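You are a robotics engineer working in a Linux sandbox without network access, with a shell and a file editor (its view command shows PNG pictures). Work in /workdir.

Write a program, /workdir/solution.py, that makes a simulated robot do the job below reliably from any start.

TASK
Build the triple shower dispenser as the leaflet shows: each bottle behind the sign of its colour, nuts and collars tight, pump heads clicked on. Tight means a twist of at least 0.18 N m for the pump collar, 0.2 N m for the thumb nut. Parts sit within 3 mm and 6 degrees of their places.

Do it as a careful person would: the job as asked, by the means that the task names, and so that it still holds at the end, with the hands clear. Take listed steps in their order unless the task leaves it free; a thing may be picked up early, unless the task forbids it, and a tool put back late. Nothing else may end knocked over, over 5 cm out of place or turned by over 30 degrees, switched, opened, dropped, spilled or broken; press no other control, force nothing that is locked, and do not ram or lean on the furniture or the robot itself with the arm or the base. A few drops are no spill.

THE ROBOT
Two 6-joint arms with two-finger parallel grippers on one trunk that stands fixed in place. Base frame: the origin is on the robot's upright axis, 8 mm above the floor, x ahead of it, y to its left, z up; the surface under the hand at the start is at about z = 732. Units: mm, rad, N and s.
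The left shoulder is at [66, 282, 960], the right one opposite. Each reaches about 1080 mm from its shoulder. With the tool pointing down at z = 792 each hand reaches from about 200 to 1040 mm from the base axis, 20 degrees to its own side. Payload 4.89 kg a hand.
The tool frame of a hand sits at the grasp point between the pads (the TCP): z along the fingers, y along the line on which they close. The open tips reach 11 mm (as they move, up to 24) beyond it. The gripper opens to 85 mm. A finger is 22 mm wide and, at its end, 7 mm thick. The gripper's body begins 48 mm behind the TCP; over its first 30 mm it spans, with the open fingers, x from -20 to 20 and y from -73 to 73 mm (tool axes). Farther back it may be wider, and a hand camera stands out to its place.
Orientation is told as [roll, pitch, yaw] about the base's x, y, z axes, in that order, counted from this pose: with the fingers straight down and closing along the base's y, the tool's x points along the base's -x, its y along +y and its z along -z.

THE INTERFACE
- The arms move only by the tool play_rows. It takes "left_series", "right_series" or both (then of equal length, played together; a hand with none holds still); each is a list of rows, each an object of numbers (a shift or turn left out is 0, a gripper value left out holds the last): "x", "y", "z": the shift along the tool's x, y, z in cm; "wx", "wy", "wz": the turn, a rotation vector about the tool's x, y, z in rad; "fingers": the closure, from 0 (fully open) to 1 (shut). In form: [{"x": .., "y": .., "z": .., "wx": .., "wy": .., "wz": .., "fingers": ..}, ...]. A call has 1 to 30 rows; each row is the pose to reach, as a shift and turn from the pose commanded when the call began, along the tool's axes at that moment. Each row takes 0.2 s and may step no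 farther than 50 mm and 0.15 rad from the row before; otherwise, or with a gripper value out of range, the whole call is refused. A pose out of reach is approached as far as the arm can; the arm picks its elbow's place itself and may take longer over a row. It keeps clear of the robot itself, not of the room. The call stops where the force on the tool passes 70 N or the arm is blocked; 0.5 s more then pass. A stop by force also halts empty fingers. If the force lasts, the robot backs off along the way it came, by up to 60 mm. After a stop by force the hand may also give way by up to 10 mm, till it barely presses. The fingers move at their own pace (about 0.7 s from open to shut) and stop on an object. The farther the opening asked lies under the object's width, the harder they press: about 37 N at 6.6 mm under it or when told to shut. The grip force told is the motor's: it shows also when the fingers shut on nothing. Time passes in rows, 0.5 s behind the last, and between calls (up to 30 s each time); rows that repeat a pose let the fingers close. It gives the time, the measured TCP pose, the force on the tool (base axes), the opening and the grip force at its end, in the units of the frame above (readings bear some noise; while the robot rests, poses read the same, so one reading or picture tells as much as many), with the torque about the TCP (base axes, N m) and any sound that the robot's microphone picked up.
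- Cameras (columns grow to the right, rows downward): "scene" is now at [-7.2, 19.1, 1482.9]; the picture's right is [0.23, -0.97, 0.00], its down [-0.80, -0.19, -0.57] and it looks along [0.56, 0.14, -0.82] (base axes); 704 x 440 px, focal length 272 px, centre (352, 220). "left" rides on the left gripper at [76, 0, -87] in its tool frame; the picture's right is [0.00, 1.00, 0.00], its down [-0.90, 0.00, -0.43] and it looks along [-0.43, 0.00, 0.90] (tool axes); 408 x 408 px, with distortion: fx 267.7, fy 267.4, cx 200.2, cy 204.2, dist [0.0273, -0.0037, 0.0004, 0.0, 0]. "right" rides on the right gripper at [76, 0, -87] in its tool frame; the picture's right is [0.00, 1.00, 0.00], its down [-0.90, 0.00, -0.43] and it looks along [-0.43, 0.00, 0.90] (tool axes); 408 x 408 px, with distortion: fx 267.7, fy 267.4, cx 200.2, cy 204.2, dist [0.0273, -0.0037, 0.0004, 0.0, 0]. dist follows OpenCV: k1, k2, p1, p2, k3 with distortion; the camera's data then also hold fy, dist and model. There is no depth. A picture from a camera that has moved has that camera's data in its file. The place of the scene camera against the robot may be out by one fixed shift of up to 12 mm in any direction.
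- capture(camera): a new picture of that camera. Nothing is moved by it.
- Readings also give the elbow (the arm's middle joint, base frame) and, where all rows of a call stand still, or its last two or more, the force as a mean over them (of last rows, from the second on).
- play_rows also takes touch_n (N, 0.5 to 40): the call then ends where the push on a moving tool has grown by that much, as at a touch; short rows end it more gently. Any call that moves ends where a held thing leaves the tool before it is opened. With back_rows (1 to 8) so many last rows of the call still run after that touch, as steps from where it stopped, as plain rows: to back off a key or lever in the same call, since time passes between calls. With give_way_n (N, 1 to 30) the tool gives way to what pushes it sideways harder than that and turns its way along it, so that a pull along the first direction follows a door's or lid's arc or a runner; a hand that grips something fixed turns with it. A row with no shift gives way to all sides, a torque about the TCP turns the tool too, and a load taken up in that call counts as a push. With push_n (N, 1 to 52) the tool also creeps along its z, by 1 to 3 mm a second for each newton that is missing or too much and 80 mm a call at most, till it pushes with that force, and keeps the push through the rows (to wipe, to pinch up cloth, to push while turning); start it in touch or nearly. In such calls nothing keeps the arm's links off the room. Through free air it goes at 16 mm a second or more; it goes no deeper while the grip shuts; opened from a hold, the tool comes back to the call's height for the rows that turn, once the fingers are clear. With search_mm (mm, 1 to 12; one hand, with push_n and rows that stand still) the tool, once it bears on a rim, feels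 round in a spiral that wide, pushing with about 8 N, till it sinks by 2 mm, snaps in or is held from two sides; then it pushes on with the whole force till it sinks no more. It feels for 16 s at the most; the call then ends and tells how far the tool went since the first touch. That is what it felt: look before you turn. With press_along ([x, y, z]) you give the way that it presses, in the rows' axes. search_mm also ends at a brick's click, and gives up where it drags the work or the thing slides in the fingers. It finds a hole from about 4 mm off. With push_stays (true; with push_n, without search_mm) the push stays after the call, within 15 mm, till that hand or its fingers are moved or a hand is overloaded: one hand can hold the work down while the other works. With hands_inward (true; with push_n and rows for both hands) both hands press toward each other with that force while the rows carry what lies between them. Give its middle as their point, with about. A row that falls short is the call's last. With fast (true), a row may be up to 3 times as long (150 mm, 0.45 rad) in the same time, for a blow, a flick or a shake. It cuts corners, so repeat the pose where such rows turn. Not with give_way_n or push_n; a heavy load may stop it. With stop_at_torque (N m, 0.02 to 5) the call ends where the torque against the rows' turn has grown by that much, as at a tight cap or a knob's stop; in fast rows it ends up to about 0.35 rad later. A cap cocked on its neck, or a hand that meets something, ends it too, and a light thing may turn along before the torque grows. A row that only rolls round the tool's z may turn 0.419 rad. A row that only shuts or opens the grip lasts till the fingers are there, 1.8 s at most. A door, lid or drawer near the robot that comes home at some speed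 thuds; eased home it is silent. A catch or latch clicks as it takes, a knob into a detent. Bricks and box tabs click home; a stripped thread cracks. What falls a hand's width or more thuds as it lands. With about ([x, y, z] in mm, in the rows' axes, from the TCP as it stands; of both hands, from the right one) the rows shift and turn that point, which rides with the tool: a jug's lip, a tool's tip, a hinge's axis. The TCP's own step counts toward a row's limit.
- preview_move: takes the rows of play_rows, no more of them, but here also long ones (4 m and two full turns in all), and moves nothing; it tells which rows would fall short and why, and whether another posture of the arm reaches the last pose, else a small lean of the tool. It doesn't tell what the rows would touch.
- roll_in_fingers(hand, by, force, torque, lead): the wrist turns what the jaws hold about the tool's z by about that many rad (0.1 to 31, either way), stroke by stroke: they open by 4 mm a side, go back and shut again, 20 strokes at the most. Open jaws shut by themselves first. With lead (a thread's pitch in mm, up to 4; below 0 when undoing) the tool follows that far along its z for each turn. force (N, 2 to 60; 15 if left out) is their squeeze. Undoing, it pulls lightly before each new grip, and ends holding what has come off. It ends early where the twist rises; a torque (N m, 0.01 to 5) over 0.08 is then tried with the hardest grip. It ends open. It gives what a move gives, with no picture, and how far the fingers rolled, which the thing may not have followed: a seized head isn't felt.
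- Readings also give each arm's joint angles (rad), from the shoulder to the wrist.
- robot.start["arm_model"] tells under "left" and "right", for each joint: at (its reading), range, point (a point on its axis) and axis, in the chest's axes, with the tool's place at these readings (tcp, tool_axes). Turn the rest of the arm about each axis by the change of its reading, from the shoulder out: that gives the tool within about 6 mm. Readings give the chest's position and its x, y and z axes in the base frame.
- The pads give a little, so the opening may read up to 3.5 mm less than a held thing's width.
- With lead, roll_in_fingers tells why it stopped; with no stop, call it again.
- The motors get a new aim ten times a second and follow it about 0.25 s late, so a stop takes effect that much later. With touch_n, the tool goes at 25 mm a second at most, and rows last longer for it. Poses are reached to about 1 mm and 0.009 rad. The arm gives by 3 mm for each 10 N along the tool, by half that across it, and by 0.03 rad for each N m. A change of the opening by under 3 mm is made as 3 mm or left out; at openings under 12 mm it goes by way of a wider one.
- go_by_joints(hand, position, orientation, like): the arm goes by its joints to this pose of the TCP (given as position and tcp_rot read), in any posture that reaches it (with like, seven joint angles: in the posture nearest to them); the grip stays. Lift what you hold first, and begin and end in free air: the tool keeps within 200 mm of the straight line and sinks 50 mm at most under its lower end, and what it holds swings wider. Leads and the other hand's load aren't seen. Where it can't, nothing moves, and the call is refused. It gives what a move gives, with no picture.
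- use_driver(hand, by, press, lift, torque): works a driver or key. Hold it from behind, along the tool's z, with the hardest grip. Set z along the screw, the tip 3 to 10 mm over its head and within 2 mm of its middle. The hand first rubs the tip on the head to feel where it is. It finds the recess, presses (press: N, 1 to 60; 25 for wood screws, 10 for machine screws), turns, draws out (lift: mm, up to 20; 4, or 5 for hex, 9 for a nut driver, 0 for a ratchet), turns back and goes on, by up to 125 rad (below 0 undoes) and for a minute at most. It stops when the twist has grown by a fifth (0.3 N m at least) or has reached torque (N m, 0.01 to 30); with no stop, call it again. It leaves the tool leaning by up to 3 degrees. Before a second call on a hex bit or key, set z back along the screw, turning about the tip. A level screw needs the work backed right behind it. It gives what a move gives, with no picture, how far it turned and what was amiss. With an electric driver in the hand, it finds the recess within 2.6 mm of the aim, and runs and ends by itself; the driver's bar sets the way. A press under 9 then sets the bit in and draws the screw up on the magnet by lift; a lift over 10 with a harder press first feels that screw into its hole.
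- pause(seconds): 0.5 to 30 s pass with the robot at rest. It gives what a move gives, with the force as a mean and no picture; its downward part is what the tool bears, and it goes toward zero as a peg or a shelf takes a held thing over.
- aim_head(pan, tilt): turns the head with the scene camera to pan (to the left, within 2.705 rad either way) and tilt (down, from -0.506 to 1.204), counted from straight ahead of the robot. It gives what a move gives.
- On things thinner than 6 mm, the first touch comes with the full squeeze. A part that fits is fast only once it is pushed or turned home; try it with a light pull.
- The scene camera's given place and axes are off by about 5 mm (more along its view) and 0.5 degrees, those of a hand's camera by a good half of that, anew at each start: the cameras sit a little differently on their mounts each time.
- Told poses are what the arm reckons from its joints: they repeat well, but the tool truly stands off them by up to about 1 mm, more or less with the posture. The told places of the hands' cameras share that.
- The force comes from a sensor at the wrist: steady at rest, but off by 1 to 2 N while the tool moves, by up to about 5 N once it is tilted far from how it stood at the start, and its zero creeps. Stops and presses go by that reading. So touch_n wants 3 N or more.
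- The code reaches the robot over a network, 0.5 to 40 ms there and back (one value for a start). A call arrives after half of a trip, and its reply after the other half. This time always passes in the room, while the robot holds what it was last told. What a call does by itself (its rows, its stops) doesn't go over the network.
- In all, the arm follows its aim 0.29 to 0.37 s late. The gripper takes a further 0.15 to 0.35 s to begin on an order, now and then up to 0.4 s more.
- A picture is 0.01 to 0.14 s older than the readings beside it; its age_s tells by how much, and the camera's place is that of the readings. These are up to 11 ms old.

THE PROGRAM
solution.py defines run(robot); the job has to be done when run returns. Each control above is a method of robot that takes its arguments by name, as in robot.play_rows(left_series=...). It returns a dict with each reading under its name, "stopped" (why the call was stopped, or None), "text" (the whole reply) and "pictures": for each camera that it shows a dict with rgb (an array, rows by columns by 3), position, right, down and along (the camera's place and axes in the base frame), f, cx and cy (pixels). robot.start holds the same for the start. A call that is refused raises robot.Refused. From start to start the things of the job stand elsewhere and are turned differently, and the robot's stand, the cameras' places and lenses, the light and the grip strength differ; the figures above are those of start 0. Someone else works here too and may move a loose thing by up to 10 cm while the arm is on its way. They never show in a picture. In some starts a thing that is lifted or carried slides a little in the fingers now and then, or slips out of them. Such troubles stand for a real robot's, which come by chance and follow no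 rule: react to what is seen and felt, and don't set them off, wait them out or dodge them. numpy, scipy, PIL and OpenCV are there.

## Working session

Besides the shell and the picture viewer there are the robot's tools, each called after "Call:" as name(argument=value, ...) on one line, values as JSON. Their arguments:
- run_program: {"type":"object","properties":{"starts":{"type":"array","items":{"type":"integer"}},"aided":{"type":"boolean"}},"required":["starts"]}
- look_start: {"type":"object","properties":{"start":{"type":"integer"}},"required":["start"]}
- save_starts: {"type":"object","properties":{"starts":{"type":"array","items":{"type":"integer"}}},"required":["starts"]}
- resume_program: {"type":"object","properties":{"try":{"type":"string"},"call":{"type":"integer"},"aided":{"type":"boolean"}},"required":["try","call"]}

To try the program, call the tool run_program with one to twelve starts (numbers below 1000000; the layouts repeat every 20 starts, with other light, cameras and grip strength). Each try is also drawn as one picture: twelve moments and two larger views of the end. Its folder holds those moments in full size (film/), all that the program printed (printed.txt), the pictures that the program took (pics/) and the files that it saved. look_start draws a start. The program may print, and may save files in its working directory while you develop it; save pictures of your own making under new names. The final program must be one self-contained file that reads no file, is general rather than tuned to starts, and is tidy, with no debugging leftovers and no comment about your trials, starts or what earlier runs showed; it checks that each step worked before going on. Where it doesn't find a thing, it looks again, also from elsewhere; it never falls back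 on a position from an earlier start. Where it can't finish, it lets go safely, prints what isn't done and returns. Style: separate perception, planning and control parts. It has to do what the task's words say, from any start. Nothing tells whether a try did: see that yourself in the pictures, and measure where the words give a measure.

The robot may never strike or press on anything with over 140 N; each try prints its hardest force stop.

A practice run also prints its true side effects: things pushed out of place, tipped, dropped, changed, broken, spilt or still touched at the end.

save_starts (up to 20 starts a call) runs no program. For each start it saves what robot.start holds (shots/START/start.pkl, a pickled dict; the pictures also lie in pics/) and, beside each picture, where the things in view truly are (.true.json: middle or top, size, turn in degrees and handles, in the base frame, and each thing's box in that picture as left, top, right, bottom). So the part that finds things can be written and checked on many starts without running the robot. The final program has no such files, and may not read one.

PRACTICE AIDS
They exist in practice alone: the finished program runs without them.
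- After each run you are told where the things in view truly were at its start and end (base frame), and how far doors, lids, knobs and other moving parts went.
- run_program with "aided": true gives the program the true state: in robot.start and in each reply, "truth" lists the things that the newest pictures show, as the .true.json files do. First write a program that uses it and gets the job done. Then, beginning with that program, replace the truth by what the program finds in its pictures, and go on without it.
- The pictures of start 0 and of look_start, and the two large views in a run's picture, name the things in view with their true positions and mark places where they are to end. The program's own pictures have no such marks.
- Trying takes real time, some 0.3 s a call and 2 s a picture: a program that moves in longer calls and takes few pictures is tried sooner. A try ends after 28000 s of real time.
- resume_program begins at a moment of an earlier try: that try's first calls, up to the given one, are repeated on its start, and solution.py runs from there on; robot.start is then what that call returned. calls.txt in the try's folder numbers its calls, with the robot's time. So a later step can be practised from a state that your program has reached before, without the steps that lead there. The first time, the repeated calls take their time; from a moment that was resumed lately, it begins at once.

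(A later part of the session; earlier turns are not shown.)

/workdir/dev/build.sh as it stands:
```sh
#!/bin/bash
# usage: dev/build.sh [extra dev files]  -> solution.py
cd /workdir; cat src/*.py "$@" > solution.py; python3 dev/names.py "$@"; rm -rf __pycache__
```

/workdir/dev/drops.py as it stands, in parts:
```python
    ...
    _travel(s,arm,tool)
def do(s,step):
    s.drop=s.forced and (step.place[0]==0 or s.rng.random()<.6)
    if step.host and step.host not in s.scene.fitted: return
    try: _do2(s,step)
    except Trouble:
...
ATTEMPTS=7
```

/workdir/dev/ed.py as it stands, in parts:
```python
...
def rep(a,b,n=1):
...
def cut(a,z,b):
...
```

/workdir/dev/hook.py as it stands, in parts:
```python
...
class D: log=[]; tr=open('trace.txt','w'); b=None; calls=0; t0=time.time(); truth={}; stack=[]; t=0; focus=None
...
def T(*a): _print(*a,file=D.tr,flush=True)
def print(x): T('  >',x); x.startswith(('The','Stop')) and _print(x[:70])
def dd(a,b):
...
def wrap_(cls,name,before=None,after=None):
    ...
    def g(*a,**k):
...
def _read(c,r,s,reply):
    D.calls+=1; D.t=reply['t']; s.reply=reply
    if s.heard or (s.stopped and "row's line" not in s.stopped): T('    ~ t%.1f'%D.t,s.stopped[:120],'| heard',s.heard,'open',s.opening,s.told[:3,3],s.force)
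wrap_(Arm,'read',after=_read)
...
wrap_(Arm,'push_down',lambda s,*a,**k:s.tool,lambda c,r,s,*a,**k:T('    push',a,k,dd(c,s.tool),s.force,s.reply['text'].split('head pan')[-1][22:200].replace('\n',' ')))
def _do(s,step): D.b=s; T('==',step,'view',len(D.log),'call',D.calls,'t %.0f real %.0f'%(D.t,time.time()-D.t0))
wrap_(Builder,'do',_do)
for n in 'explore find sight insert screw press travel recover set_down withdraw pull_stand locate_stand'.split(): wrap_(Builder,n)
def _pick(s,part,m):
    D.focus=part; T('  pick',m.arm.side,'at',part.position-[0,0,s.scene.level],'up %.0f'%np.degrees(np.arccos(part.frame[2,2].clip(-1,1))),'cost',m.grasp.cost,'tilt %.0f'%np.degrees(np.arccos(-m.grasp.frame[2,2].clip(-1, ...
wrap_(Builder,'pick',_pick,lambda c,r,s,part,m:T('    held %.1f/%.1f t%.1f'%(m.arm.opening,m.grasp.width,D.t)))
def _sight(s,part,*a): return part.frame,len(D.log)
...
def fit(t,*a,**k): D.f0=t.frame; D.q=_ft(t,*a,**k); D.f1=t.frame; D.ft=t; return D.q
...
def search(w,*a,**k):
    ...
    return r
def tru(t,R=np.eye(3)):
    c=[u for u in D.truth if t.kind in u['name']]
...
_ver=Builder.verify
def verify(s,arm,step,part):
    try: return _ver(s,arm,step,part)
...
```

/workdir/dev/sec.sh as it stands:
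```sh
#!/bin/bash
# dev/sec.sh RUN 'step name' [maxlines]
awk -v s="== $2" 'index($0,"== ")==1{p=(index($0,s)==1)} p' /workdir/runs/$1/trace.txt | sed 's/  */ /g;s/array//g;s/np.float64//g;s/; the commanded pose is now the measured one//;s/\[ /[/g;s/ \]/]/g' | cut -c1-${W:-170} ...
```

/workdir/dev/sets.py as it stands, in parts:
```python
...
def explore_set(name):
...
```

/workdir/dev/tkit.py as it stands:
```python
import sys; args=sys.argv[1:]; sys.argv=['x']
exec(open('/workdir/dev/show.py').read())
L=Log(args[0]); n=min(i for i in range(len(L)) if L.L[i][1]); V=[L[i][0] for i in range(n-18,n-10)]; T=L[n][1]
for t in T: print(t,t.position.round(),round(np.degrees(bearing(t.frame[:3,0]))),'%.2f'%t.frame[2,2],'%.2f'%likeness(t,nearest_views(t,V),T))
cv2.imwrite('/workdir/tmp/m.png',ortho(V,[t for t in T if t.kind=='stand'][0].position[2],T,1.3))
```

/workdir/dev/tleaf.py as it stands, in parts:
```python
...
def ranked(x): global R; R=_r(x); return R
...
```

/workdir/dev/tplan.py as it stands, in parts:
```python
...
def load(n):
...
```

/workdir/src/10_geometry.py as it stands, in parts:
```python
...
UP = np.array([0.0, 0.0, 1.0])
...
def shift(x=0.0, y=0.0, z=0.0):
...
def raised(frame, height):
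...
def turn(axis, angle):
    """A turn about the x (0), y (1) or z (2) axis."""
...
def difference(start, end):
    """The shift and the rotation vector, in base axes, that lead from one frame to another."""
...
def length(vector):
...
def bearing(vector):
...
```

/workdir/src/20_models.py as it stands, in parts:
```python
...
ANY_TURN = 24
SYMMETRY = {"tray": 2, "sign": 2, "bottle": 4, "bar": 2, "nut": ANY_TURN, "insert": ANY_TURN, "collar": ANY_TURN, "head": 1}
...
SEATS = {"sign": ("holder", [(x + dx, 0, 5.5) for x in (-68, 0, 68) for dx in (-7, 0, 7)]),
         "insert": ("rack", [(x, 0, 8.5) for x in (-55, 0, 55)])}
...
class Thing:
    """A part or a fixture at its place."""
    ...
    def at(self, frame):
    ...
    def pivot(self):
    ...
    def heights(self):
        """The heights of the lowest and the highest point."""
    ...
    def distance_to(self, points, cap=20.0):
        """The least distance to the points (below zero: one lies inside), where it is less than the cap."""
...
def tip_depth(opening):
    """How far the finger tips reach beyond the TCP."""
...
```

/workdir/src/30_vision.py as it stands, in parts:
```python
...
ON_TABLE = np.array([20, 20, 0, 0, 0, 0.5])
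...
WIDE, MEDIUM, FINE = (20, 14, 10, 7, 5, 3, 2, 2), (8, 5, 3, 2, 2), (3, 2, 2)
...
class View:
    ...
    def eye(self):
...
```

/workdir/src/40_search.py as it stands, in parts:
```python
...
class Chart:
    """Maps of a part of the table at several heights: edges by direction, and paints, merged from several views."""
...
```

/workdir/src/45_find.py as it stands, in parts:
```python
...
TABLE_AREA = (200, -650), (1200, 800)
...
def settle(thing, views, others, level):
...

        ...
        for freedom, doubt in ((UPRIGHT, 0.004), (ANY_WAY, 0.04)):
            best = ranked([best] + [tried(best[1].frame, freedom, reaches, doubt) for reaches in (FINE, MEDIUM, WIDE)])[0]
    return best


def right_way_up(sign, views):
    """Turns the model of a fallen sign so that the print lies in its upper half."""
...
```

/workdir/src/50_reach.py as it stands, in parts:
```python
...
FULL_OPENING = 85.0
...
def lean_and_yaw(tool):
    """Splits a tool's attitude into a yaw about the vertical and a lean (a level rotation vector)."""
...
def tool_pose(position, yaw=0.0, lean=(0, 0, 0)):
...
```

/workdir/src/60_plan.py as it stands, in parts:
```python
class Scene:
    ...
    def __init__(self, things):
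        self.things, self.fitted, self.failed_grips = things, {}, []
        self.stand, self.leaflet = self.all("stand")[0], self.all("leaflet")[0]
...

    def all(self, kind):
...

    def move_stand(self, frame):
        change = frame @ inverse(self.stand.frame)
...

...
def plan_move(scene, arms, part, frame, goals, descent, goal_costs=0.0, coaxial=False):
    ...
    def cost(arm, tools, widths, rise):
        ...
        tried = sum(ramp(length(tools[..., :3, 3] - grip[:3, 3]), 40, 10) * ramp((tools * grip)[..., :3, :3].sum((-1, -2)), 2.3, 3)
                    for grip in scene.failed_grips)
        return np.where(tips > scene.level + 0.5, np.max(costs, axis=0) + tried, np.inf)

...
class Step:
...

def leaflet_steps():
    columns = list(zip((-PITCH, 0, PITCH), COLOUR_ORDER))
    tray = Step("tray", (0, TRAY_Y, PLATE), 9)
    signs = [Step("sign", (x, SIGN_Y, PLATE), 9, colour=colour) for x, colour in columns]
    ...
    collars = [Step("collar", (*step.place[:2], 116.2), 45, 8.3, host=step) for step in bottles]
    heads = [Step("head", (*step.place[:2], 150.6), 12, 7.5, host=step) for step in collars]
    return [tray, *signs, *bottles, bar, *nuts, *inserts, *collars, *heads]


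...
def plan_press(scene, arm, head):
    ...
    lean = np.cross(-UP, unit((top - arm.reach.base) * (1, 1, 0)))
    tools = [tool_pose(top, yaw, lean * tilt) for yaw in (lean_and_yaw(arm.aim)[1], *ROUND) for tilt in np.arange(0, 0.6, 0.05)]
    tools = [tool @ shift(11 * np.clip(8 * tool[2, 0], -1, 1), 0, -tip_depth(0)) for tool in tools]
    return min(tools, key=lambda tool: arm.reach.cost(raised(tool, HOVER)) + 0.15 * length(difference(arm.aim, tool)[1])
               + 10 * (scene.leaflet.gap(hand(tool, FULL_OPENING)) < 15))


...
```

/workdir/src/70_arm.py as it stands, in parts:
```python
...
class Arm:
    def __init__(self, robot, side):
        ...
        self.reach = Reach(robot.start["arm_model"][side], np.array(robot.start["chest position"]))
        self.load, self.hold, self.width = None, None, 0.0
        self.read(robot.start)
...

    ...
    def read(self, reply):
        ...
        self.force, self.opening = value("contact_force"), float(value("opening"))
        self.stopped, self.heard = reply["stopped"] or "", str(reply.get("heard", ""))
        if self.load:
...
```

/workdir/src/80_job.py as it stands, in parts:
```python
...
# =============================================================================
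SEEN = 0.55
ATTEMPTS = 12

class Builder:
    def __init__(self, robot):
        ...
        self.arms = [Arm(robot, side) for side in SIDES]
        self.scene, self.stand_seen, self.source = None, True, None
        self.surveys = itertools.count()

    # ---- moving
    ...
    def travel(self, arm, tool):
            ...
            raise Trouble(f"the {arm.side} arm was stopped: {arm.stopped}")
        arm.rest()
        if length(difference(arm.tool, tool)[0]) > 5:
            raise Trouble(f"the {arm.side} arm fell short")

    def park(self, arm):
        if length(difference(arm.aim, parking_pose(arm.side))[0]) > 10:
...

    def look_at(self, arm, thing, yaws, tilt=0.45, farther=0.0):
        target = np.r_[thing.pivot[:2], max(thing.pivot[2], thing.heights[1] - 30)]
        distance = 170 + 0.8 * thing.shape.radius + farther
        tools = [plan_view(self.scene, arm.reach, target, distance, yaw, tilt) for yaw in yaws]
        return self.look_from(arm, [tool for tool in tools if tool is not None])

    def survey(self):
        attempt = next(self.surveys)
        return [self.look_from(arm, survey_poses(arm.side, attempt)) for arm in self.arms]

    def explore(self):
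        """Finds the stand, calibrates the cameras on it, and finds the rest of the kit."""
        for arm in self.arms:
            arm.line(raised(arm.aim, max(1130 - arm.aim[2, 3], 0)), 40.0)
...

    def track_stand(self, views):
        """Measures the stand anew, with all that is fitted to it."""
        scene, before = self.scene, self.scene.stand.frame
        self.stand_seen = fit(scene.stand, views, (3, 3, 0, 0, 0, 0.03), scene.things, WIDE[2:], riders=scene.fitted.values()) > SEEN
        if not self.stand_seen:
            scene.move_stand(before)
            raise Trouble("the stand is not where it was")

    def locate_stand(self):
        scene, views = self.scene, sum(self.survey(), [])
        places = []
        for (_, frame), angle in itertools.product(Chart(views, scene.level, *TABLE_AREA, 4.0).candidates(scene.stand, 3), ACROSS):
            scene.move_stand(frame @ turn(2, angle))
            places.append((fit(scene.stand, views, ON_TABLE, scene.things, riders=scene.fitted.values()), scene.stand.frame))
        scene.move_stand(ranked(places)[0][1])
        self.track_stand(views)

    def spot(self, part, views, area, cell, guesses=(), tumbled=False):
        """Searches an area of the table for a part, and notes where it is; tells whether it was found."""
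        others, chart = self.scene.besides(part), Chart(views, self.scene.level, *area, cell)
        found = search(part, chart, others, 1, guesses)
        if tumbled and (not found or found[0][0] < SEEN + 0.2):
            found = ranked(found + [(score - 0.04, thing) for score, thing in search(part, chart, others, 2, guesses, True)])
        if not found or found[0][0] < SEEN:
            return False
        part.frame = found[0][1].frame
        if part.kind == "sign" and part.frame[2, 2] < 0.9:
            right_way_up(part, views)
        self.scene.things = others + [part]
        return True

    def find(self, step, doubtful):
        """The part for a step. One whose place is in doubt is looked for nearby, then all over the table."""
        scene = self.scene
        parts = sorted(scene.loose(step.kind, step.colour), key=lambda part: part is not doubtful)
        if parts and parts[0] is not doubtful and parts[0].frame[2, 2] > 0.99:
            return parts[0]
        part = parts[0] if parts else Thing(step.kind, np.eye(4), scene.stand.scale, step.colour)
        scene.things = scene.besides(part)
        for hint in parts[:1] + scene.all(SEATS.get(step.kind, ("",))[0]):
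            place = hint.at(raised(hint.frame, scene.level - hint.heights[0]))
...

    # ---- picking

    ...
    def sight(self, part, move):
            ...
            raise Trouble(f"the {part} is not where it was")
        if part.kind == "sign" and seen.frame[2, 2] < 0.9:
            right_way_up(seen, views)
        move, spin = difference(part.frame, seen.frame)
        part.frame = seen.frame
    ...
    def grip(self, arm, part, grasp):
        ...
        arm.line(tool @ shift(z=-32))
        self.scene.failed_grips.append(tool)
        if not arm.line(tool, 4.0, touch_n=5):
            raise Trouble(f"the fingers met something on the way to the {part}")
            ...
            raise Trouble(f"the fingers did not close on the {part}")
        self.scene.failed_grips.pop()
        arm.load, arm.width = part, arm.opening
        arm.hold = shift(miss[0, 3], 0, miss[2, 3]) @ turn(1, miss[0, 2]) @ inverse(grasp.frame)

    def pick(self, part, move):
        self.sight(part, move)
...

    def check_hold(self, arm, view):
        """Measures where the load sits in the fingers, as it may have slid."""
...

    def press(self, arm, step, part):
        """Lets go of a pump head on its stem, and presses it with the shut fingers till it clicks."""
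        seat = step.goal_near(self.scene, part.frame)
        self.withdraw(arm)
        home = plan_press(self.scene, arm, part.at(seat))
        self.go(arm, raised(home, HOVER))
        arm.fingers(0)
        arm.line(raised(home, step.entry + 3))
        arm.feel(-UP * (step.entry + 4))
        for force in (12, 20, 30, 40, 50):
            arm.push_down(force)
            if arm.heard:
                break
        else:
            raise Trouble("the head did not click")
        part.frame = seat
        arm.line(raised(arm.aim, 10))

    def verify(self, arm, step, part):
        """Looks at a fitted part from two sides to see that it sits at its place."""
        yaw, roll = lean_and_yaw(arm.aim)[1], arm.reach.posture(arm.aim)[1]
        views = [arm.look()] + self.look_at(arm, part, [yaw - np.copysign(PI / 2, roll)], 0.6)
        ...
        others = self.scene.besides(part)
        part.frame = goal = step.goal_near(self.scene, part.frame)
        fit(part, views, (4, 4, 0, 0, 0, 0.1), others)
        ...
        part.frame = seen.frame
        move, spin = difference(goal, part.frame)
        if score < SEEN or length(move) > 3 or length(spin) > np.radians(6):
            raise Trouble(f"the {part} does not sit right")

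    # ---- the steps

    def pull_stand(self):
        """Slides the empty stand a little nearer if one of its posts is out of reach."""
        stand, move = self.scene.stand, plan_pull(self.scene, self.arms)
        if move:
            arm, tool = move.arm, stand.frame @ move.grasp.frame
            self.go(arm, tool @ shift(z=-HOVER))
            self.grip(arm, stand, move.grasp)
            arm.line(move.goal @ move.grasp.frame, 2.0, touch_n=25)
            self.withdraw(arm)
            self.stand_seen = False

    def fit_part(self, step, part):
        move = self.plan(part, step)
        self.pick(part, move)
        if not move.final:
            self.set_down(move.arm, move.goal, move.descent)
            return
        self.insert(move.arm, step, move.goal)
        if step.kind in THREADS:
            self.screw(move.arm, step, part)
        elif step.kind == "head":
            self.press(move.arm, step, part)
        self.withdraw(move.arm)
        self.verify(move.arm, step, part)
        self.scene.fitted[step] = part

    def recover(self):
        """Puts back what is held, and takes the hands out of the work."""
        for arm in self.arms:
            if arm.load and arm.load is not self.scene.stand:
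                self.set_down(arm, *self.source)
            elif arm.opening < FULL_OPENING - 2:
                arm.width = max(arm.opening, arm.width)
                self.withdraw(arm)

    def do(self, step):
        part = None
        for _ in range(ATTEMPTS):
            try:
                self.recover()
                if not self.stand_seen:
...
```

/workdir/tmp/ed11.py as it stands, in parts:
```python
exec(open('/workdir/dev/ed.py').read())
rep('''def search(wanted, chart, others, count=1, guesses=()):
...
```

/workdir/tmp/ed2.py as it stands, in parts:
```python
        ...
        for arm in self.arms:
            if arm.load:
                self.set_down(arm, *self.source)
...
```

View /workdir/tmp/m.png

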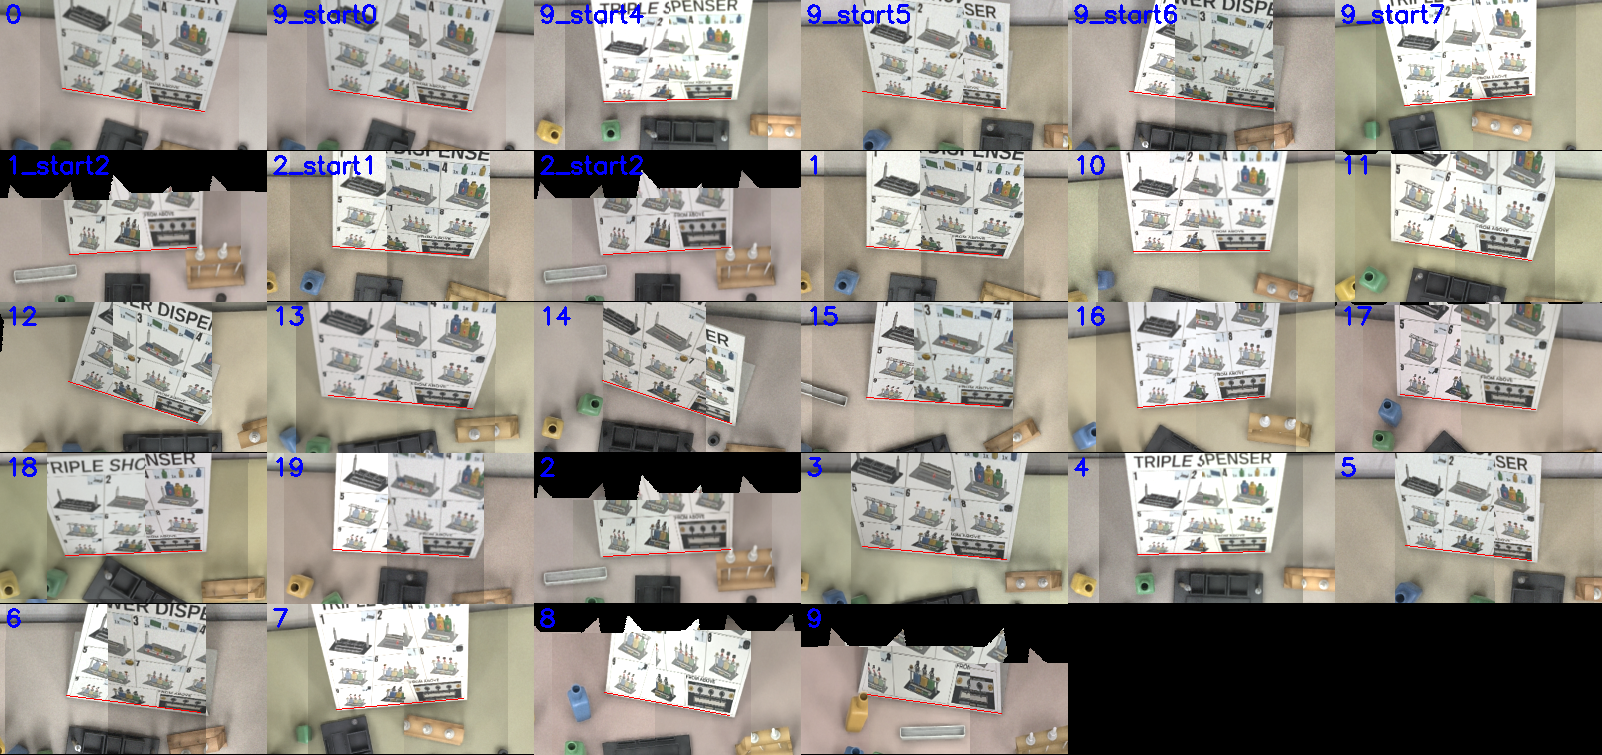

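```bash
cd /workdir && python3 - <<'E'
exec(open('/workdir/dev/ed.py').read())
rep("SEEN = 0.55\n","SEEN, SURE = 0.55, 0.72\n")
rep("self.scene, self.stand_seen, self.source = None, True, None","self.scene, self.source = None, None")
rep('''        arm.rest()
        if length(difference(arm.tool, tool)[0]) > 5:
''','''        arm.rest()
        if length(difference(arm.tool, tool)[0]) > 3:
            arm.line(tool)
        if length(difference(arm.tool, tool)[0]) > 5:
''')
cut("    def look_at(self, arm","    def survey(",'''    def look_at(self, arm, thing, yaws, tilt=0.45, farther=0.0):
        target = np.r_[thing.pivot[:2], max(thing.pivot[2], thing.heights[1] - 30)]
        distance = 170 + 0.8 * thing.shape.radius + farther
        tools = [plan_view(self.scene, arm.reach, target, distance, yaw, tilt) for yaw in yaws]
        return self.look_from(arm, [tool for tool in tools if tool is not None])

    def look_around(self, thing):
        """Views of a thing from three sides, which change from one call to the next."""
        arm = min(self.arms, key=lambda arm: length(thing.pivot - arm.reach.base))
        yaws = bearing(thing.pivot - arm.reach.base) + np.array([-1.5, 1.5, 0]) + 0.4 * np.sin(2 * next(self.looks))
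        return self.look_at(arm, thing, yaws, farther=50) or sum(self.survey(), [])

''')
rep("        self.surveys = itertools.count()\n","        self.surveys, self.looks = itertools.count(), itertools.count()\n")
cut("    def track_stand(self, views):","    # ---- picking",'''    def track_stand(self, views):
        """Measures the stand anew, with all that is fitted to it."""
        scene, before = self.scene, self.scene.stand.frame
        if fit(scene.stand, views, (3, 3, 0, 0, 0, 0.03), scene.things, WIDE[2:], riders=scene.fitted.values()) < SEEN:
            scene.move_stand(before)
            raise Trouble("the stand is not where it was")

    def locate_stand(self):
        """Measures a stand that may have been shifted; it is searched for if it is far off."""
        try:
            self.track_stand(self.look_around(self.scene.stand))
        except Trouble:
            scene, views, places = self.scene, sum(self.survey(), []), []
            candidates = Chart(views, scene.level, *TABLE_AREA, 4.0).candidates(scene.stand, 3) + [(0, scene.stand.frame)]
            for (_, frame), angle in itertools.product(candidates, ACROSS):
                scene.move_stand(frame @ turn(2, angle))
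                places.append((fit(scene.stand, views, ON_TABLE, scene.things, riders=scene.fitted.values()), scene.stand.frame))
            scene.move_stand(ranked(places)[0][1])
            self.track_stand(views)

    def charts(self, part, last_seen):
        """Charts on which to search for a part, the likeliest first, each with whether to try tumbled attitudes."""
        def chart_around(thing):
            place = thing.at(raised(thing.frame, scene.level - thing.heights[0]))
            return Chart(self.look_around(place), scene.level, place.pivot[:2] - 180, place.pivot[:2] + 180, 2.0)

        scene, fixture = self.scene, SEATS.get(part.kind, [None])[0]
        if last_seen:
            yield from itertools.product([chart_around(part)], (False, True))
        for thing in scene.all(fixture):
            yield chart_around(thing), False
        chart = Chart(sum(self.survey(), []), scene.level, *TABLE_AREA, 3.0)
        if fixture:
            scene.things = [thing for thing in scene.things if thing.kind != fixture]
            scene.things += [thing for _, thing in search(Thing(fixture, np.eye(4), part.scale), chart, scene.things)]
        yield from itertools.product([chart], (False, True))

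    def find(self, step, doubtful):
        """The part for a step. It is searched for if its place is unknown or in doubt."""
        scene = self.scene
        parts = sorted(scene.loose(step.kind, step.colour), key=lambda part: part is not doubtful)
        if parts and parts[0] is not doubtful and parts[0].frame[2, 2] > 0.99:
            return parts[0]
        part = parts[0] if parts else Thing(step.kind, step.goals(scene)[0], scene.stand.scale, step.colour)
        scene.things, found = scene.besides(part), []
        for chart, tumbled in self.charts(part, bool(parts)):
            results = search(part, chart, scene.things, 2, [part.frame, *step.likely_frames(scene)], tumbled)
            found = ranked(found + [(score - 0.04 * tumbled - 0.03 * scene.tries_near(thing), thing)
                                    for score, thing in results if score > SEEN])
            if found and found[0][0] > SURE:
                break
        if not found:
            raise Trouble(f"the {part} was not found")
        scene.things.append(found[0][1])
        return found[0][1]

''')
rep('''        if part.kind == "sign" and seen.frame[2, 2] < 0.9:
            right_way_up(seen, views)
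''','')
rep('''for reaches in (FINE, MEDIUM, WIDE)])[0]
    return best
''','''for reaches in (FINE, MEDIUM, WIDE)])[0]
    if thing.kind == "sign" and best[1].frame[2, 2] < 0.9:
        right_way_up(best[1], views)
    return best
''')
rep("        self.scene.failed_grips.append(tool)\n","")
rep("        self.scene.failed_grips.pop()\n        arm.load, arm.width = part, arm.opening\n","        arm.load, arm.width, arm.clicked = part, arm.opening, False\n")
rep("self.things, self.fitted, self.failed_grips = things, {}, []","self.things, self.fitted, self.tried_grips = things, {}, []")
rep("for grip in scene.failed_grips)","for grip in scene.tried_grips)")
rep('''    def move_stand(self, frame):''','''    def tries_near(self, thing):
        return sum(thing.distance_to(grip[None, :3, 3], 30.0) < 25 for grip in self.tried_grips)

    def move_stand(self, frame):''')
rep('''self.stopped, self.heard = reply["stopped"] or "", str(reply.get("heard", ""))''','''self.stopped = reply["stopped"] or ""
        self.clicked |= any(sound in str(reply.get("heard")) for sound in ("snap", "click"))''')
rep("self.load, self.hold, self.width = None, None, 0.0","self.load, self.hold, self.width, self.clicked = None, None, 0.0, False")
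cut("    def pick(self, part, move):","    def check_hold(",'''    def lift(self, arm, height):
        part, start, self.source = arm.load, arm.aim, (arm.load.frame, height)
        if not arm.line(raised(start, height), 5.0, touch_n=min(7 + 3 * len(self.scene.tried_grips), 25)):
            arm.load = None
            arm.line(start)
            raise Trouble(f"the {part} does not come free")

''')
cut("    def press(self, arm, step, part):","    def verify(",'''    def press(self, arm, step, part):
        """Pushes a pump head on till it clicks. Where the grip does not bear that, the shut fingers press on its top."""
        def clicks():
            for force in (12, 20, 28, 38, 50):
                if not arm.clicked:
                    arm.push_down(force)
            return arm.clicked

        arm.load, part.frame = None, step.goal_near(self.scene, part.frame)
        if not clicks():
            self.withdraw(arm)
            home = plan_press(self.scene, arm, part)
            self.go(arm, raised(home, HOVER))
            arm.fingers(0)
            arm.line(raised(home, step.entry + 3))
            arm.feel(-UP * (step.entry + 4))
            if not clicks() and arm.tool[2, 3] > home[2, 3] + 1.5:
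                raise Trouble("the head did not click")
            arm.line(raised(arm.aim, 10))

''')
cut("        move, spin = difference(goal, part.frame)\n        if score","    # ---- the steps",'''        if score < SEEN or not step.holds(self.scene, part):
            raise Trouble(f"the {part} does not sit right")

''')
rep("part.frame = goal = step.goal_near(self.scene, part.frame)","part.frame = step.goal_near(self.scene, part.frame)")
rep('''

def leaflet_steps():''','''
    def likely_frames(self, scene):
        """Where a part that was let go over its place may have stayed."""
        return [raised(self.goals(scene)[0], height) for height in {0, 0.8 * self.landing}]

    def holds(self, scene, part, rise=0.0):
        """Whether the part is at its place, or by no more than the rise above it."""
        move, spin = difference(self.goal_near(scene, part.frame), part.frame)
        spin = spin[:2] if SYMMETRY[part.kind] == ANY_TURN else spin
        return length(move - UP * np.clip(move[2], 0, rise)) < 3 and length(spin) < np.radians(6)


def leaflet_steps():''')
rep("(*step.place[:2], 150.6), 12, 7.5,","(*step.place[:2], 149.8), 13, 8.3,")
cut("    tools = [tool_pose(top, yaw, lean * tilt)","    return min(tools, key=lambda tool: arm.reach.cost",'''    tools = [tool_pose(top, yaw, lean * tilt) for yaw in (lean_and_yaw(arm.aim)[1], *ROUND) for tilt in np.arange(0, 0.6, 0.1)]
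    tools = [tool @ shift(*(9, 5) * np.clip(15 * tool[2, :2], -1, 1), -tip_depth(0)) for tool in tools]
''')
cut("    def pull_stand(self):",None,'''    def pull_stand(self):
        """Slides the empty stand a little nearer if one of its posts is out of reach."""
        stand, move = self.scene.stand, plan_pull(self.scene, self.arms)
        if move:
            arm, tool = move.arm, stand.frame @ move.grasp.frame
            self.scene.tried_grips.append(tool)
            self.go(arm, tool @ shift(z=-HOVER))
            self.grip(arm, stand, move.grasp)
            arm.line(move.goal @ move.grasp.frame, 2.0, touch_n=25)
            self.withdraw(arm)
            stand.frame = move.goal
            self.locate_stand()

    def fit_part(self, step, part):
        """Takes a part to its place, or one move nearer; tells whether it is fitted."""
        at_place = step.holds(self.scene, part, step.landing)
        if at_place and not step.landing:
            return True
        move = self.plan(part, step)
        self.scene.tried_grips.append(part.frame @ move.grasp.frame)
        self.sight(part, move)
        self.grip(move.arm, part, move.grasp)
        if not (at_place and move.final):
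            self.lift(move.arm, move.lift)
            if not move.final:
                self.set_down(move.arm, move.goal, move.descent)
                return False
            self.insert(move.arm, step, move.goal)
        if step.kind in THREADS:
            self.screw(move.arm, step, part)
        elif step.kind == "head":
            self.press(move.arm, step, part)
        self.withdraw(move.arm)
        self.verify(move.arm, step, part)
        return True

    def recover(self):
        """Puts back what is held, and takes the hands out of the work."""
        for arm in self.arms:
            if arm.load and arm.load is not self.scene.stand:
                self.set_down(arm, *self.source)
            elif arm.opening < FULL_OPENING - 2:
                arm.width = max(arm.opening, arm.width)
                self.withdraw(arm)

    def persist(self, name, attempt):
        """Repeats an attempt till it is done. After trouble the hands are freed and the stand is measured anew."""
        troubled, self.scene.tried_grips = False, []
        for _ in range(ATTEMPTS):
            try:
                if troubled:
                    self.recover()
                    self.locate_stand()
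                    troubled = False
                if attempt():
                    return
            except (Trouble, self.refused) as trouble:
                troubled = True
                print(f"{name}: {trouble}")
        raise Trouble(f"the {name} could not be put in place")

    def do(self, step, part=None):
        def attempt():
            nonlocal part
            part = self.find(step, part)
            return self.fit_part(step, part)

        self.persist(step, attempt)
        self.scene.fitted[step] = part

    def inspect(self):
        """Looks once more at the parts that nothing locks in, and puts back any that has been knocked out."""
        scene = self.scene
        loose = [step for step in scene.fitted if step.kind in ("tray", "sign")]
        arm = min(self.arms, key=lambda arm: length(scene.stand.position - arm.reach.base))
        views = self.look_at(arm, scene.fitted[loose[0]], bearing(scene.stand.frame[:3, 1]) + np.array([-0.5, 0.5]), 0.6)
        self.track_stand(views)
        for step in loose:
            part = scene.fitted[step]
            if settle(part, views, scene.besides(part), scene.level)[0] < SEEN - 0.15:
                self.do(step, scene.fitted.pop(step))


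def run(robot):
    builder, steps = Builder(robot), leaflet_steps()
    try:
        builder.explore()
        builder.persist("stand", builder.pull_stand)
        while steps:
            builder.do(steps[0])
            steps.pop(0)
        builder.inspect()
        print("The dispenser is built.")
    except (Trouble, robot.Refused) as trouble:
        print(f"Stopped, as {trouble}. Not done: {', '.join(map(str, steps)) or 'the last check'}.")
    try:
        builder.recover()
        for arm in builder.arms:
            builder.park(arm)
    except (Trouble, robot.Refused) as trouble:
        print(f"The hands are not parked, as {trouble}.")
''')
rep("""            stand.frame = move.goal
            self.locate_stand()
""","""            stand.frame = move.goal
            self.locate_stand()
        return True
""")
rep('''            self.grip(arm, stand, move.grasp)
''','''            self.grip(arm, stand.at(stand.frame), move.grasp)
            arm.load = None
''')
rep("self.grip(arm, stand.at(stand.frame), move.grasp)","self.grip(arm, stand, move.grasp)")
rep("if arm.load and arm.load is not self.scene.stand:","if arm.load:")
s=open('/workdir/dev/hook.py').read()
s=s.replace("D.t=reply['t']; s.reply=reply\n","D.t=reply['t']; s.reply=reply; s.heard=str(reply.get('heard',''))\n")
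s=s.replace("def _do(s,step):","def _do(s,step,*a):").replace("pull_stand locate_stand'","pull_stand locate_stand lift inspect'")
s=s.replace("wrap_(Builder,'pick',_pick,lambda c,r,s,part,m:T('    held %.1f/%.1f t%.1f'%(m.arm.opening,m.grasp.width,D.t)))","wrap_(Builder,'plan',after=lambda c,r,s,part,step:_pick(s,part,r))\nwrap_(Builder,'grip',after=lambda c,r,s,arm,part,g:T('    held %.1f/%.1f t%.1f'%(arm.opening,g.width,D.t)))")
s=s.replace("def tru(t,","""_st=settle
def settle(t,*a):
    r=_st(t,*a)
    if D.stack[-1:]==['inspect']: T('== inspect',t,'%.2f'%r[0],dd(t.frame,r[1].frame))
    return r
def tru(t,""")
open('/workdir/dev/hook.py','w').write(s)
s=open('/workdir/dev/drops.py').read()
s=s.replace("def do(s,step):","def do(s,step,*a):").replace("_do2(s,step)","_do2(s,step,*a)")
open('/workdir/dev/drops.py','w').write(s)
E
dev/build.sh; dev/build.sh dev/hook.py dev/drops.py
```

```text
unused: []
unused methods: ['on_level']
```

Call:
run_program(starts=[8,13], aided=true)

```text
start 8: the program ran to its end; ended at 2321 s after 1103 calls; force stops 0; side effects: none; picture: runs/026_start8/film.png
truly, at the start (base frame, mm): dispenser stand middle [785.0, 66.0, 795.0], turned 95.0 degrees; drip tray middle [736.0, 368.0, 746.0], turned -86.0 degrees; square bottle middle [931.0, 264.0, 792.0], turned -71.0 degrees; shampoo sign middle [601.0, 264.0, 755.0], turned -95.0 degrees; pump insert middle [811.0, -232.0, 808.0], turned -81.0 degrees; square bottle middle [890.0, 448.0, 792.0], turned -77.0 degrees; conditioner sign middle [613.0, 391.0, 755.0], turned -95.0 degrees; pump insert middle [818.0, -283.0, 808.0], turned -81.0 degrees; square bottle middle [798.0, 274.0, 792.0], turned -93.0 degrees; body wash sign middle [607.0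, 327.0, 755.0], turned -95.0 degrees; pump insert middle [826.0, -334.0, 808.0], turned -81.0 degrees; locking bar middle [563.0, 71.0, 752.0], turned -94.0 degrees; pump collar middle [659.0, -116.0, 744.0], turned 146.0 degrees; pump head middle [652.0, -192.0, 757.0], turned -92.0 degrees; pump collar middle [768.0, -153.0, 744.0], turned 88.0 degrees; pump head middle [637.0, -242.0, 757.0], turned -124.0 degrees
truly, at the end (base frame, mm): dispenser stand middle [782.0, 66.0, 795.0], turned 96.0 degrees; drip tray middle [807.0, 69.0, 755.0], turned 96.0 degrees; square bottle middle [758.0, 2.0, 801.0], turned -84.0 degrees; shampoo sign middle [847.0, 12.0, 759.0], turned 96.0 degrees; pump insert middle [744.0, 125.0, 825.0], turned -53.0 degrees; square bottle middle [751.0, 62.0, 801.0], turned -84.0 degrees; conditioner sign middle [840.0, 73.0, 759.0], turned 96.0 degrees; pump insert middle [751.0, 63.0, 825.0], turned -54.0 degrees; square bottle middle [744.0, 124.0, 801.0], turned -84.0 degrees; body wash sign middle [833.0, 134.0, 759.0], turned 96.0 degrees; pump insert middle [757.0, 2.0, 826.0], turned -50.0 degrees; locking bar middle [750.0, 63.0, 835.0], turned -84.0 degrees; pump collar middle [744.0, 124.0, 853.0], turned 126.0 degrees; pump head middle [771.0, 65.0, 888.0], turned 96.0 degrees; pump collar middle [758.0, 2.0, 853.0], turned 98.0 degrees; pump head middle [763.0, 127.0, 888.0], turned 98.0 degrees
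The dispenser is built.

start 13: the program ran to its end; ended at 5644 s after 2478 calls; force stops 0; side effects: disp head on the floor; picture: runs/026_start13/film.png
truly, at the start (base frame, mm): dispenser stand middle [542.0, 67.0, 800.0], turned -82.0 degrees; drip tray middle [497.0, 349.0, 745.0], turned -89.0 degrees; square bottle middle [617.0, 368.0, 797.0], turned -61.0 degrees; shampoo sign middle [421.0, 288.0, 755.0], turned -78.0 degrees; pump insert middle [641.0, -165.0, 815.0], turned -86.0 degrees; square bottle middle [683.0, 492.0, 797.0], turned -110.0 degrees; conditioner sign middle [391.0, 430.0, 755.0], turned -78.0 degrees; pump insert middle [644.0, -223.0, 815.0], turned -86.0 degrees; square bottle middle [594.0, 273.0, 797.0], turned -97.0 degrees; body wash sign middle [406.0, 359.0, 755.0], turned -78.0 degrees; pump insert middle [648.0, -281.0, 815.0], turned -86.0 degrees; locking bar middle [386.0, 66.0, 750.0], turned -91.0 degrees; pump collar middle [544.0, -128.0, 743.0], turned 77.0 degrees; pump head middle [455.0, -155.0, 758.0], turned -88.0 degrees; pump collar middle [556.0, -200.0, 743.0], turned 94.0 degrees; pump head middle [457.0, -214.0, 758.0], turned -88.0 degrees
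truly, at the end (base frame, mm): dispenser stand middle [542.0, 67.0, 800.0], turned -82.0 degrees; drip tray middle [515.0, 63.0, 755.0], turned -82.0 degrees; square bottle middle [568.0, 141.0, 808.0], turned -80.0 degrees; shampoo sign middle [467.0, 127.0, 760.0], turned -82.0 degrees; pump insert middle [588.0, 3.0, 835.0], turned -27.0 degrees; square bottle middle [579.0, 71.0, 808.0], turned 98.0 degrees; conditioner sign middle [477.0, 56.0, 760.0], turned -82.0 degrees; pump insert middle [690.0, 9.0, 743.0], turned 0.0 degrees; square bottle middle [588.0, 3.0, 808.0], turned -82.0 degrees; body wash sign middle [429.0, 200.0, 736.0], turned -87.0 degrees; pump insert middle [568.0, 141.0, 835.0], turned 52.0 degrees; locking bar middle [578.0, 72.0, 846.0], turned -81.0 degrees; pump collar middle [588.0, 3.0, 866.0], turned -33.0 degrees; pump head middle [660.0, 360.0, 747.0], turned 1.0 degrees; pump collar middle [579.0, 71.0, 866.0], turned 78.0 degrees; pump collar middle [568.0, 141.0, 866.0], turned 28.0 degrees
The dispenser is built.
```

```bash
cd /workdir && cat > dev/sum.sh <<'E'
#!/bin/bash
# dev/sum.sh RUNPREFIX : troubles per run
for d in /workdir/runs/$1*; do echo "## $(basename $d) $(grep END $d/trace.txt)"; grep -E '^  > ' $d/trace.txt | cut -c5-${W:-90} | uniq -c | sed 's/  */ /g;s/ 1 / /;s/the //g' | tr '\n' ';' | cut -c1-${N:-900}; echo; done
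E
chmod +x dev/sum.sh; dev/sum.sh 026_start8; grep -h '== inspect' runs/026*/trace.txt| sed 's/  */ /g'; W=150 dev/sec.sh 026_start13 '' 400 | grep -E '^==|FORCED|!!|search|RELAY' | sed 's/ call [0-9]*//;s/ t [0-9]* real.*//' | tr -d "',()" | head -120
```

```text
## 026_start8 END t 2321 real 2087 calls 1103
 4 tray: stand is not where it was; blue sign: stand is not where it was; yellow sign: stand is not where it was; The dispenser is built.;

== inspect tray 0.78 [ 0. 1.1 -0.1] [-0.2 -2.3 -0.4]
== inspect blue sign 0.88 [-0.1 -0.1 -0.4] [ 0. 0. -1.]
== inspect yellow sign 0.88 [ 0.1 -0.3 0. ] [0. 0. 0.1]
== inspect tray 0.76 [ 0.1 -0.1 -0.1] [0. 0. 0.2]
== inspect blue sign 0.82 [-0.6 0.7 0.2] [0.1 2.1 0. ]
== inspect yellow sign 0.86 [-0. -0.1 0. ] [0. 0. 0.4]
== inspect green sign 0.85 [-0.1 -0.3 0. ] [ 0. 0. -0.1]
== tray view 18
 FORCED DROP 0.36 [500.1 258.2 160.7] stand [-184.5 -12.7 151.6]
 !! forced drop in insert [view 21]
 search tray [0.79 [509.9 287.4 4.8] 5 0.74 [510.3 287.1 5.] 6]
== blue sign view 33
 search blue sign [0.83 [421.3 288.8 5.3] 0 0.83 [421.3 288.8 5.3] 0]
 push 8 {search_mm: 3} [-0.1 1.4 -8.] [-0.5 0.1 0.8] [0. -0.4 1.2] : [467.3 126.9 786.7] left_tcp_rot: [-0.001 -0.011 -1.407] left_contact_fo
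== yellow sign view 42
 search yellow sign [0.87 [391.3 430.1 5.4] 0 0.87 [391.3 430.1 5.4] 0]
 FORCED DROP 0.23 [408.6 355.5 57.2] stand [-288.2 -84.6 54.]
 !! forced drop in insert [view 48]
 search yellow sign [0.76 [419.3 359.4 2.1] 90 0.76 [419.4 359.3 2.1] 90]
 pick left at [419.3 359.4 2.1] up 90 cost 3.0 tilt 60 lift 30 RELAY
 search yellow sign [0.71 [649.2 169.4 1.6] 90 0.71 [649.2 169.4 1.6] 89]
 search yellow sign [0.70 [649.3 169.4 1.5] 89 0.67 [649.3 169.4 1.6] 89]
 search yellow sign [0.03 [416.5 306.1 11.3] 0 0.02 [382.5 415.3 7.9] 0]
 search holder [0.81 [406.4 358.7 0.] 0]
 search yellow sign [0.79 [649.5 169.2 2.1] 89 0.71 [681.2 483.6 2.2] 89]
 pick left at [649.5 169.2 2.1] up 90 cost 3.0 tilt 90 lift 30 RELAY
 search yellow sign [0.73 [649.6 169.2 1.3] 89 0.73 [649.6 169.2 1.3] 90]
 search yellow sign [0.70 [649.7 169.  2.1] 91 0.69 [649.7 169.  2.6] 93]
 search yellow sign [0.78 [651.8 168.8 0.] 89 0.09 [410.6 364.5 5.8] 0]
 pick left at [651.8 168.8 0.] up 90 cost 3.6 tilt 90 lift 30 RELAY
 !! the yellow sign is not where it was in sight [view 82]
 search yellow sign [0.74 [649.7 169.2 0.9] 89 0.73 [649.6 169.2 1.1] 90]
 search yellow sign [0.75 [649.8 169.1 1.2] 91 0.70 [649.8 169.1 1.2] 90]
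 search yellow sign [0.77 [652.5 168.1 -0.3] 89 0.12 [411.3 365.3 5.8] 0]
 search holder [0.72 [406.3 358.8 0.] 0]
 search yellow sign [0.78 [649.4 169.5 4.4] 98 0.78 [649.4 169.5 4.4] 98]
 pick left at [649.4 169.5 4.4] up 98 cost 3.6 tilt 90 lift 30 RELAY
 search yellow sign [0.73 [510.4 343.7 1.2] 90 0.73 [510.4 343.7 1.2] 89]
 pick left at [510.4 343.7 1.2] up 90 cost 3.0 tilt 45 lift 30 RELAY
 search yellow sign [0.68 [510.2 359.1 -0.6] 0 0.68 [510.2 359.1 -0.6] 0]
 search yellow sign [0.70 [510.6 359.6 -0.7] 1 0.70 [510.6 359.6 -0.7] 1]
 search yellow sign [0.86 [510.1 359.5 -0.7] 0 0.86 [510.1 359.5 -0.7] 0]
 push 8 {search_mm: 3} [-1.4 -1. -8.3] [0.2 -1. -0.5] [0.1 1. 1.6] n: [476.0 55.6 786.5] left_tcp_rot: [0.03 0.009 -1.422] left_contact_force
== green sign view 120
 search green sign [0.87 [406.8 358.5 5.] 0 0.87 [406.8 358.5 5.] 0]
 FORCED DROP 0.44 [440.5 202.6 74.8] stand [-141.1 -75.8 70.6]
 !! forced drop in insert [view 126]
 search green sign []
 search green sign [0.72 [443.4 199.6 2.6] 95 0.72 [443.5 199.6 2.3] 93]
 search green sign []
 search holder [0.82 [406.2 360.2 0.] 0]
 search green sign [0.54 [419.6 170.9 12.9] 5 0.47 [421.5 200.2 6.1] 0]
 search green sign [0.77 [443.3 199.9 2.6] 98 0.77 [443.3 199.9 2.7] 99]
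 !! no grasp takes the green sign to its place in plan [view 143]
 search green sign []
 search green sign [0.70 [443.  199.8 4.] 98]
 search green sign [0.49 [414.6 199.9 -1.2] 0 0.46 [413.9 200.  4.5] 0]
 search holder [0.82 [406.8 358.9 0.] 0]
 search green sign [0.77 [443.3 200.2 2.6] 98 0.52 [421.8 191.1 0.] 0]
 !! no grasp takes the green sign to its place in plan [view 160]
 search green sign [0.73 [443.4 200.  2.6] 98 0.52 [442.3 203.3 2.1] 89]
 !! no grasp takes the green sign to its place in plan [view 166]
 search green sign [0.77 [443.4 200.1 2.6] 98 0.47 [414.1 195.9 14.] 15]
 !! no grasp takes the green sign to its place in plan [view 172]
 search green sign [0.70 [443.3 199.9 2.6] 98 0.52 [430.7 198.  0.] 0]
 search green sign [0.70 [443.3 199.7 3.3] 97 0.60 [417.9 196.1 -3.1] 3]
 search green sign [0.78 [443.5 200.5 2.6] 98 0.48 [425.2 197.8 6.6] 8]
 !! no grasp takes the green sign to its place in plan [view 181]
 search green sign [0.71 [443.2 200.  2.6] 98 0.53 [594.9 305.6 -0.] 0]
 search green sign [0.70 [443.1 199.8 3.7] 98 0.69 [443.4 199.7 2.4] 94]
 search green sign [0.77 [443.6 200.5 2.6] 98 0.43 [414.2 201.9 15.7] 25]
 !! no grasp takes the green sign to its place in plan [view 190]
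 !! the green sign could not be put in place in do [view 190]
== blue bottle view 190
== yellow bottle view 196
 FORCED DROP 0.73 [597.9 148.2 222.2] stand [-68. 63. 209.7]
 !! forced drop in insert [view 199]
 search yellow bottle [0.84 [662.  185.1 26.2] 89]
 push 8 {search_mm: 3} [-0.5 -1.8 -21.7] [0.4 -0.7 0.2] [0.5 3.4 7.9] n: [568.3 74.0 869.2] left_tcp_rot: [0.012 -0.796 -0.384] left_contact_
== green bottle view 211
 FORCED DROP 1.10 [588.3 2.6 113.7] stand [65.8 34. 107.3]
 !! forced drop in insert [view 214]
 search green bottle [0.83 [588.4 2.7 10.8] 0]
== bar view 220
 FORCED DROP 0.94 [578.3 71.8 173.4] stand [0.1 34.2 163.7]
 !! forced drop in insert [view 223]
 search bar [0.78 [578.5 71.6 108.8] 0 0.61 [493.1 34.6 3.5] 0]
== left nut view 229
 push 8 {search_mm: 3} [-0.5 0. -6.5] [-0.2 -0.6 -0.4] [-0.7 0.3 1.3] n: [558.7 200.0 886.6] left_tcp_rot: [0.002 -0.011 -0.119] left_contact
== right nut view 235
 FORCED DROP 0.23 [409.9 -212.6 68.5] stand [242.7 -162.6 64.6]
 !! forced drop in insert [view 238]
 search nut [0.90 [412.2 -274.8 0.] 0]
== left insert view 250
 FORCED DROP 0.90 [575.6 102.9 242.2] stand [-29.4 35.9 228.6]
 !! forced drop in insert [view 253]
 search insert [0.47 [723.4 84.7 0.2] 84 0.44 [584.1 132.5 27.9] 9]
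 search insert [0.46 [575.1 137.9 26.7] 4 0.44 [486.  143.  22.8] 78]
 search insert [0.40 [511.4 -164.4 0.] 84 0.36 [514.4 -231.3 0.] 84]
 search rack [0.85 [644.6 -222.7 0.] 0]
 search insert [0.78 [326.1 189.  4.1] 84 0.51 [710.9 -87.1 15.] 90]
 !! no grasp takes the insert to its place in plan [view 270]
 search insert [0.70 [325.9 189.  2.7] 82 0.28 [395.2 44.4 3.2] 84]
 search insert [0.74 [325.9 189.  2.7] 82]
 search insert [0.58 [333.3 168.  5.7] 84 0.38 [512.1 -164.  1.3] 84]
 search rack [0.80 [644.6 -223.  0.] 0]
 search insert [0.77 [326.5 189.2 2.3] 82 0.54 [716.2 -26.2 1.4] 84]
== middle insert view 293
 FORCED DROP 0.68 [598.9 -20.3 241.4] stand [89. 40.7 227.8]
 !! forced drop in insert [view 296]
 search insert [0.77 [681.1 80.2 2.4] 84 0.55 [708.3 -126.1 3.] 84]
 !! no grasp takes the insert to its place in plan [view 302]
 search insert [0.73 [680.5 80.4 2.4] 84 0.54 [708.  -123.1 3.4] 84]
 !! no grasp takes the insert to its place in plan [view 308]
 search insert [0.73 [680.6 80.4 2.4] 84 0.56 [706.  -147.6 2.5] 84]
 !! no grasp takes the insert to its place in plan [view 314]
 search insert [0.70 [680.6 80.  2.4] 84 0.46 [706.3 -147.7 3.3] 84]
 search insert [0.71 [680.5 80.1 3.4] 85 0.50 [705.2 -149.3 6.] 89]
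 search insert [0.74 [681.1 80.1 3.] 84 0.40 [512.4 -152.2 2.4] 84]
 !! no grasp takes the insert to its place in plan [view 323]
 search insert [0.71 [680.6 80.2 3.] 84 0.45 [706.4 -147.3 2.4] 84]
 search insert [0.71 [680.5 80.2 3.3] 84 0.47 [704.8 -148.  18.2] 95]
 search insert [0.72 [681.1 80.  3.] 84 0.39 [511.9 -152.1 2.4] 84]
 !! no grasp takes the insert to its place in plan [view 332]
 search insert [0.72 [680.5 80.5 2.6] 84 0.53 [705.7 -148.4 2.4] 84]
 search insert [0.72 [680.4 80.4 3.2] 85 0.50 [704.9 -148.9 19.8] 96]
 search insert [0.73 [680.6 79.8 3.] 84 0.40 [512.2 -151.8 3.8] 84]
```

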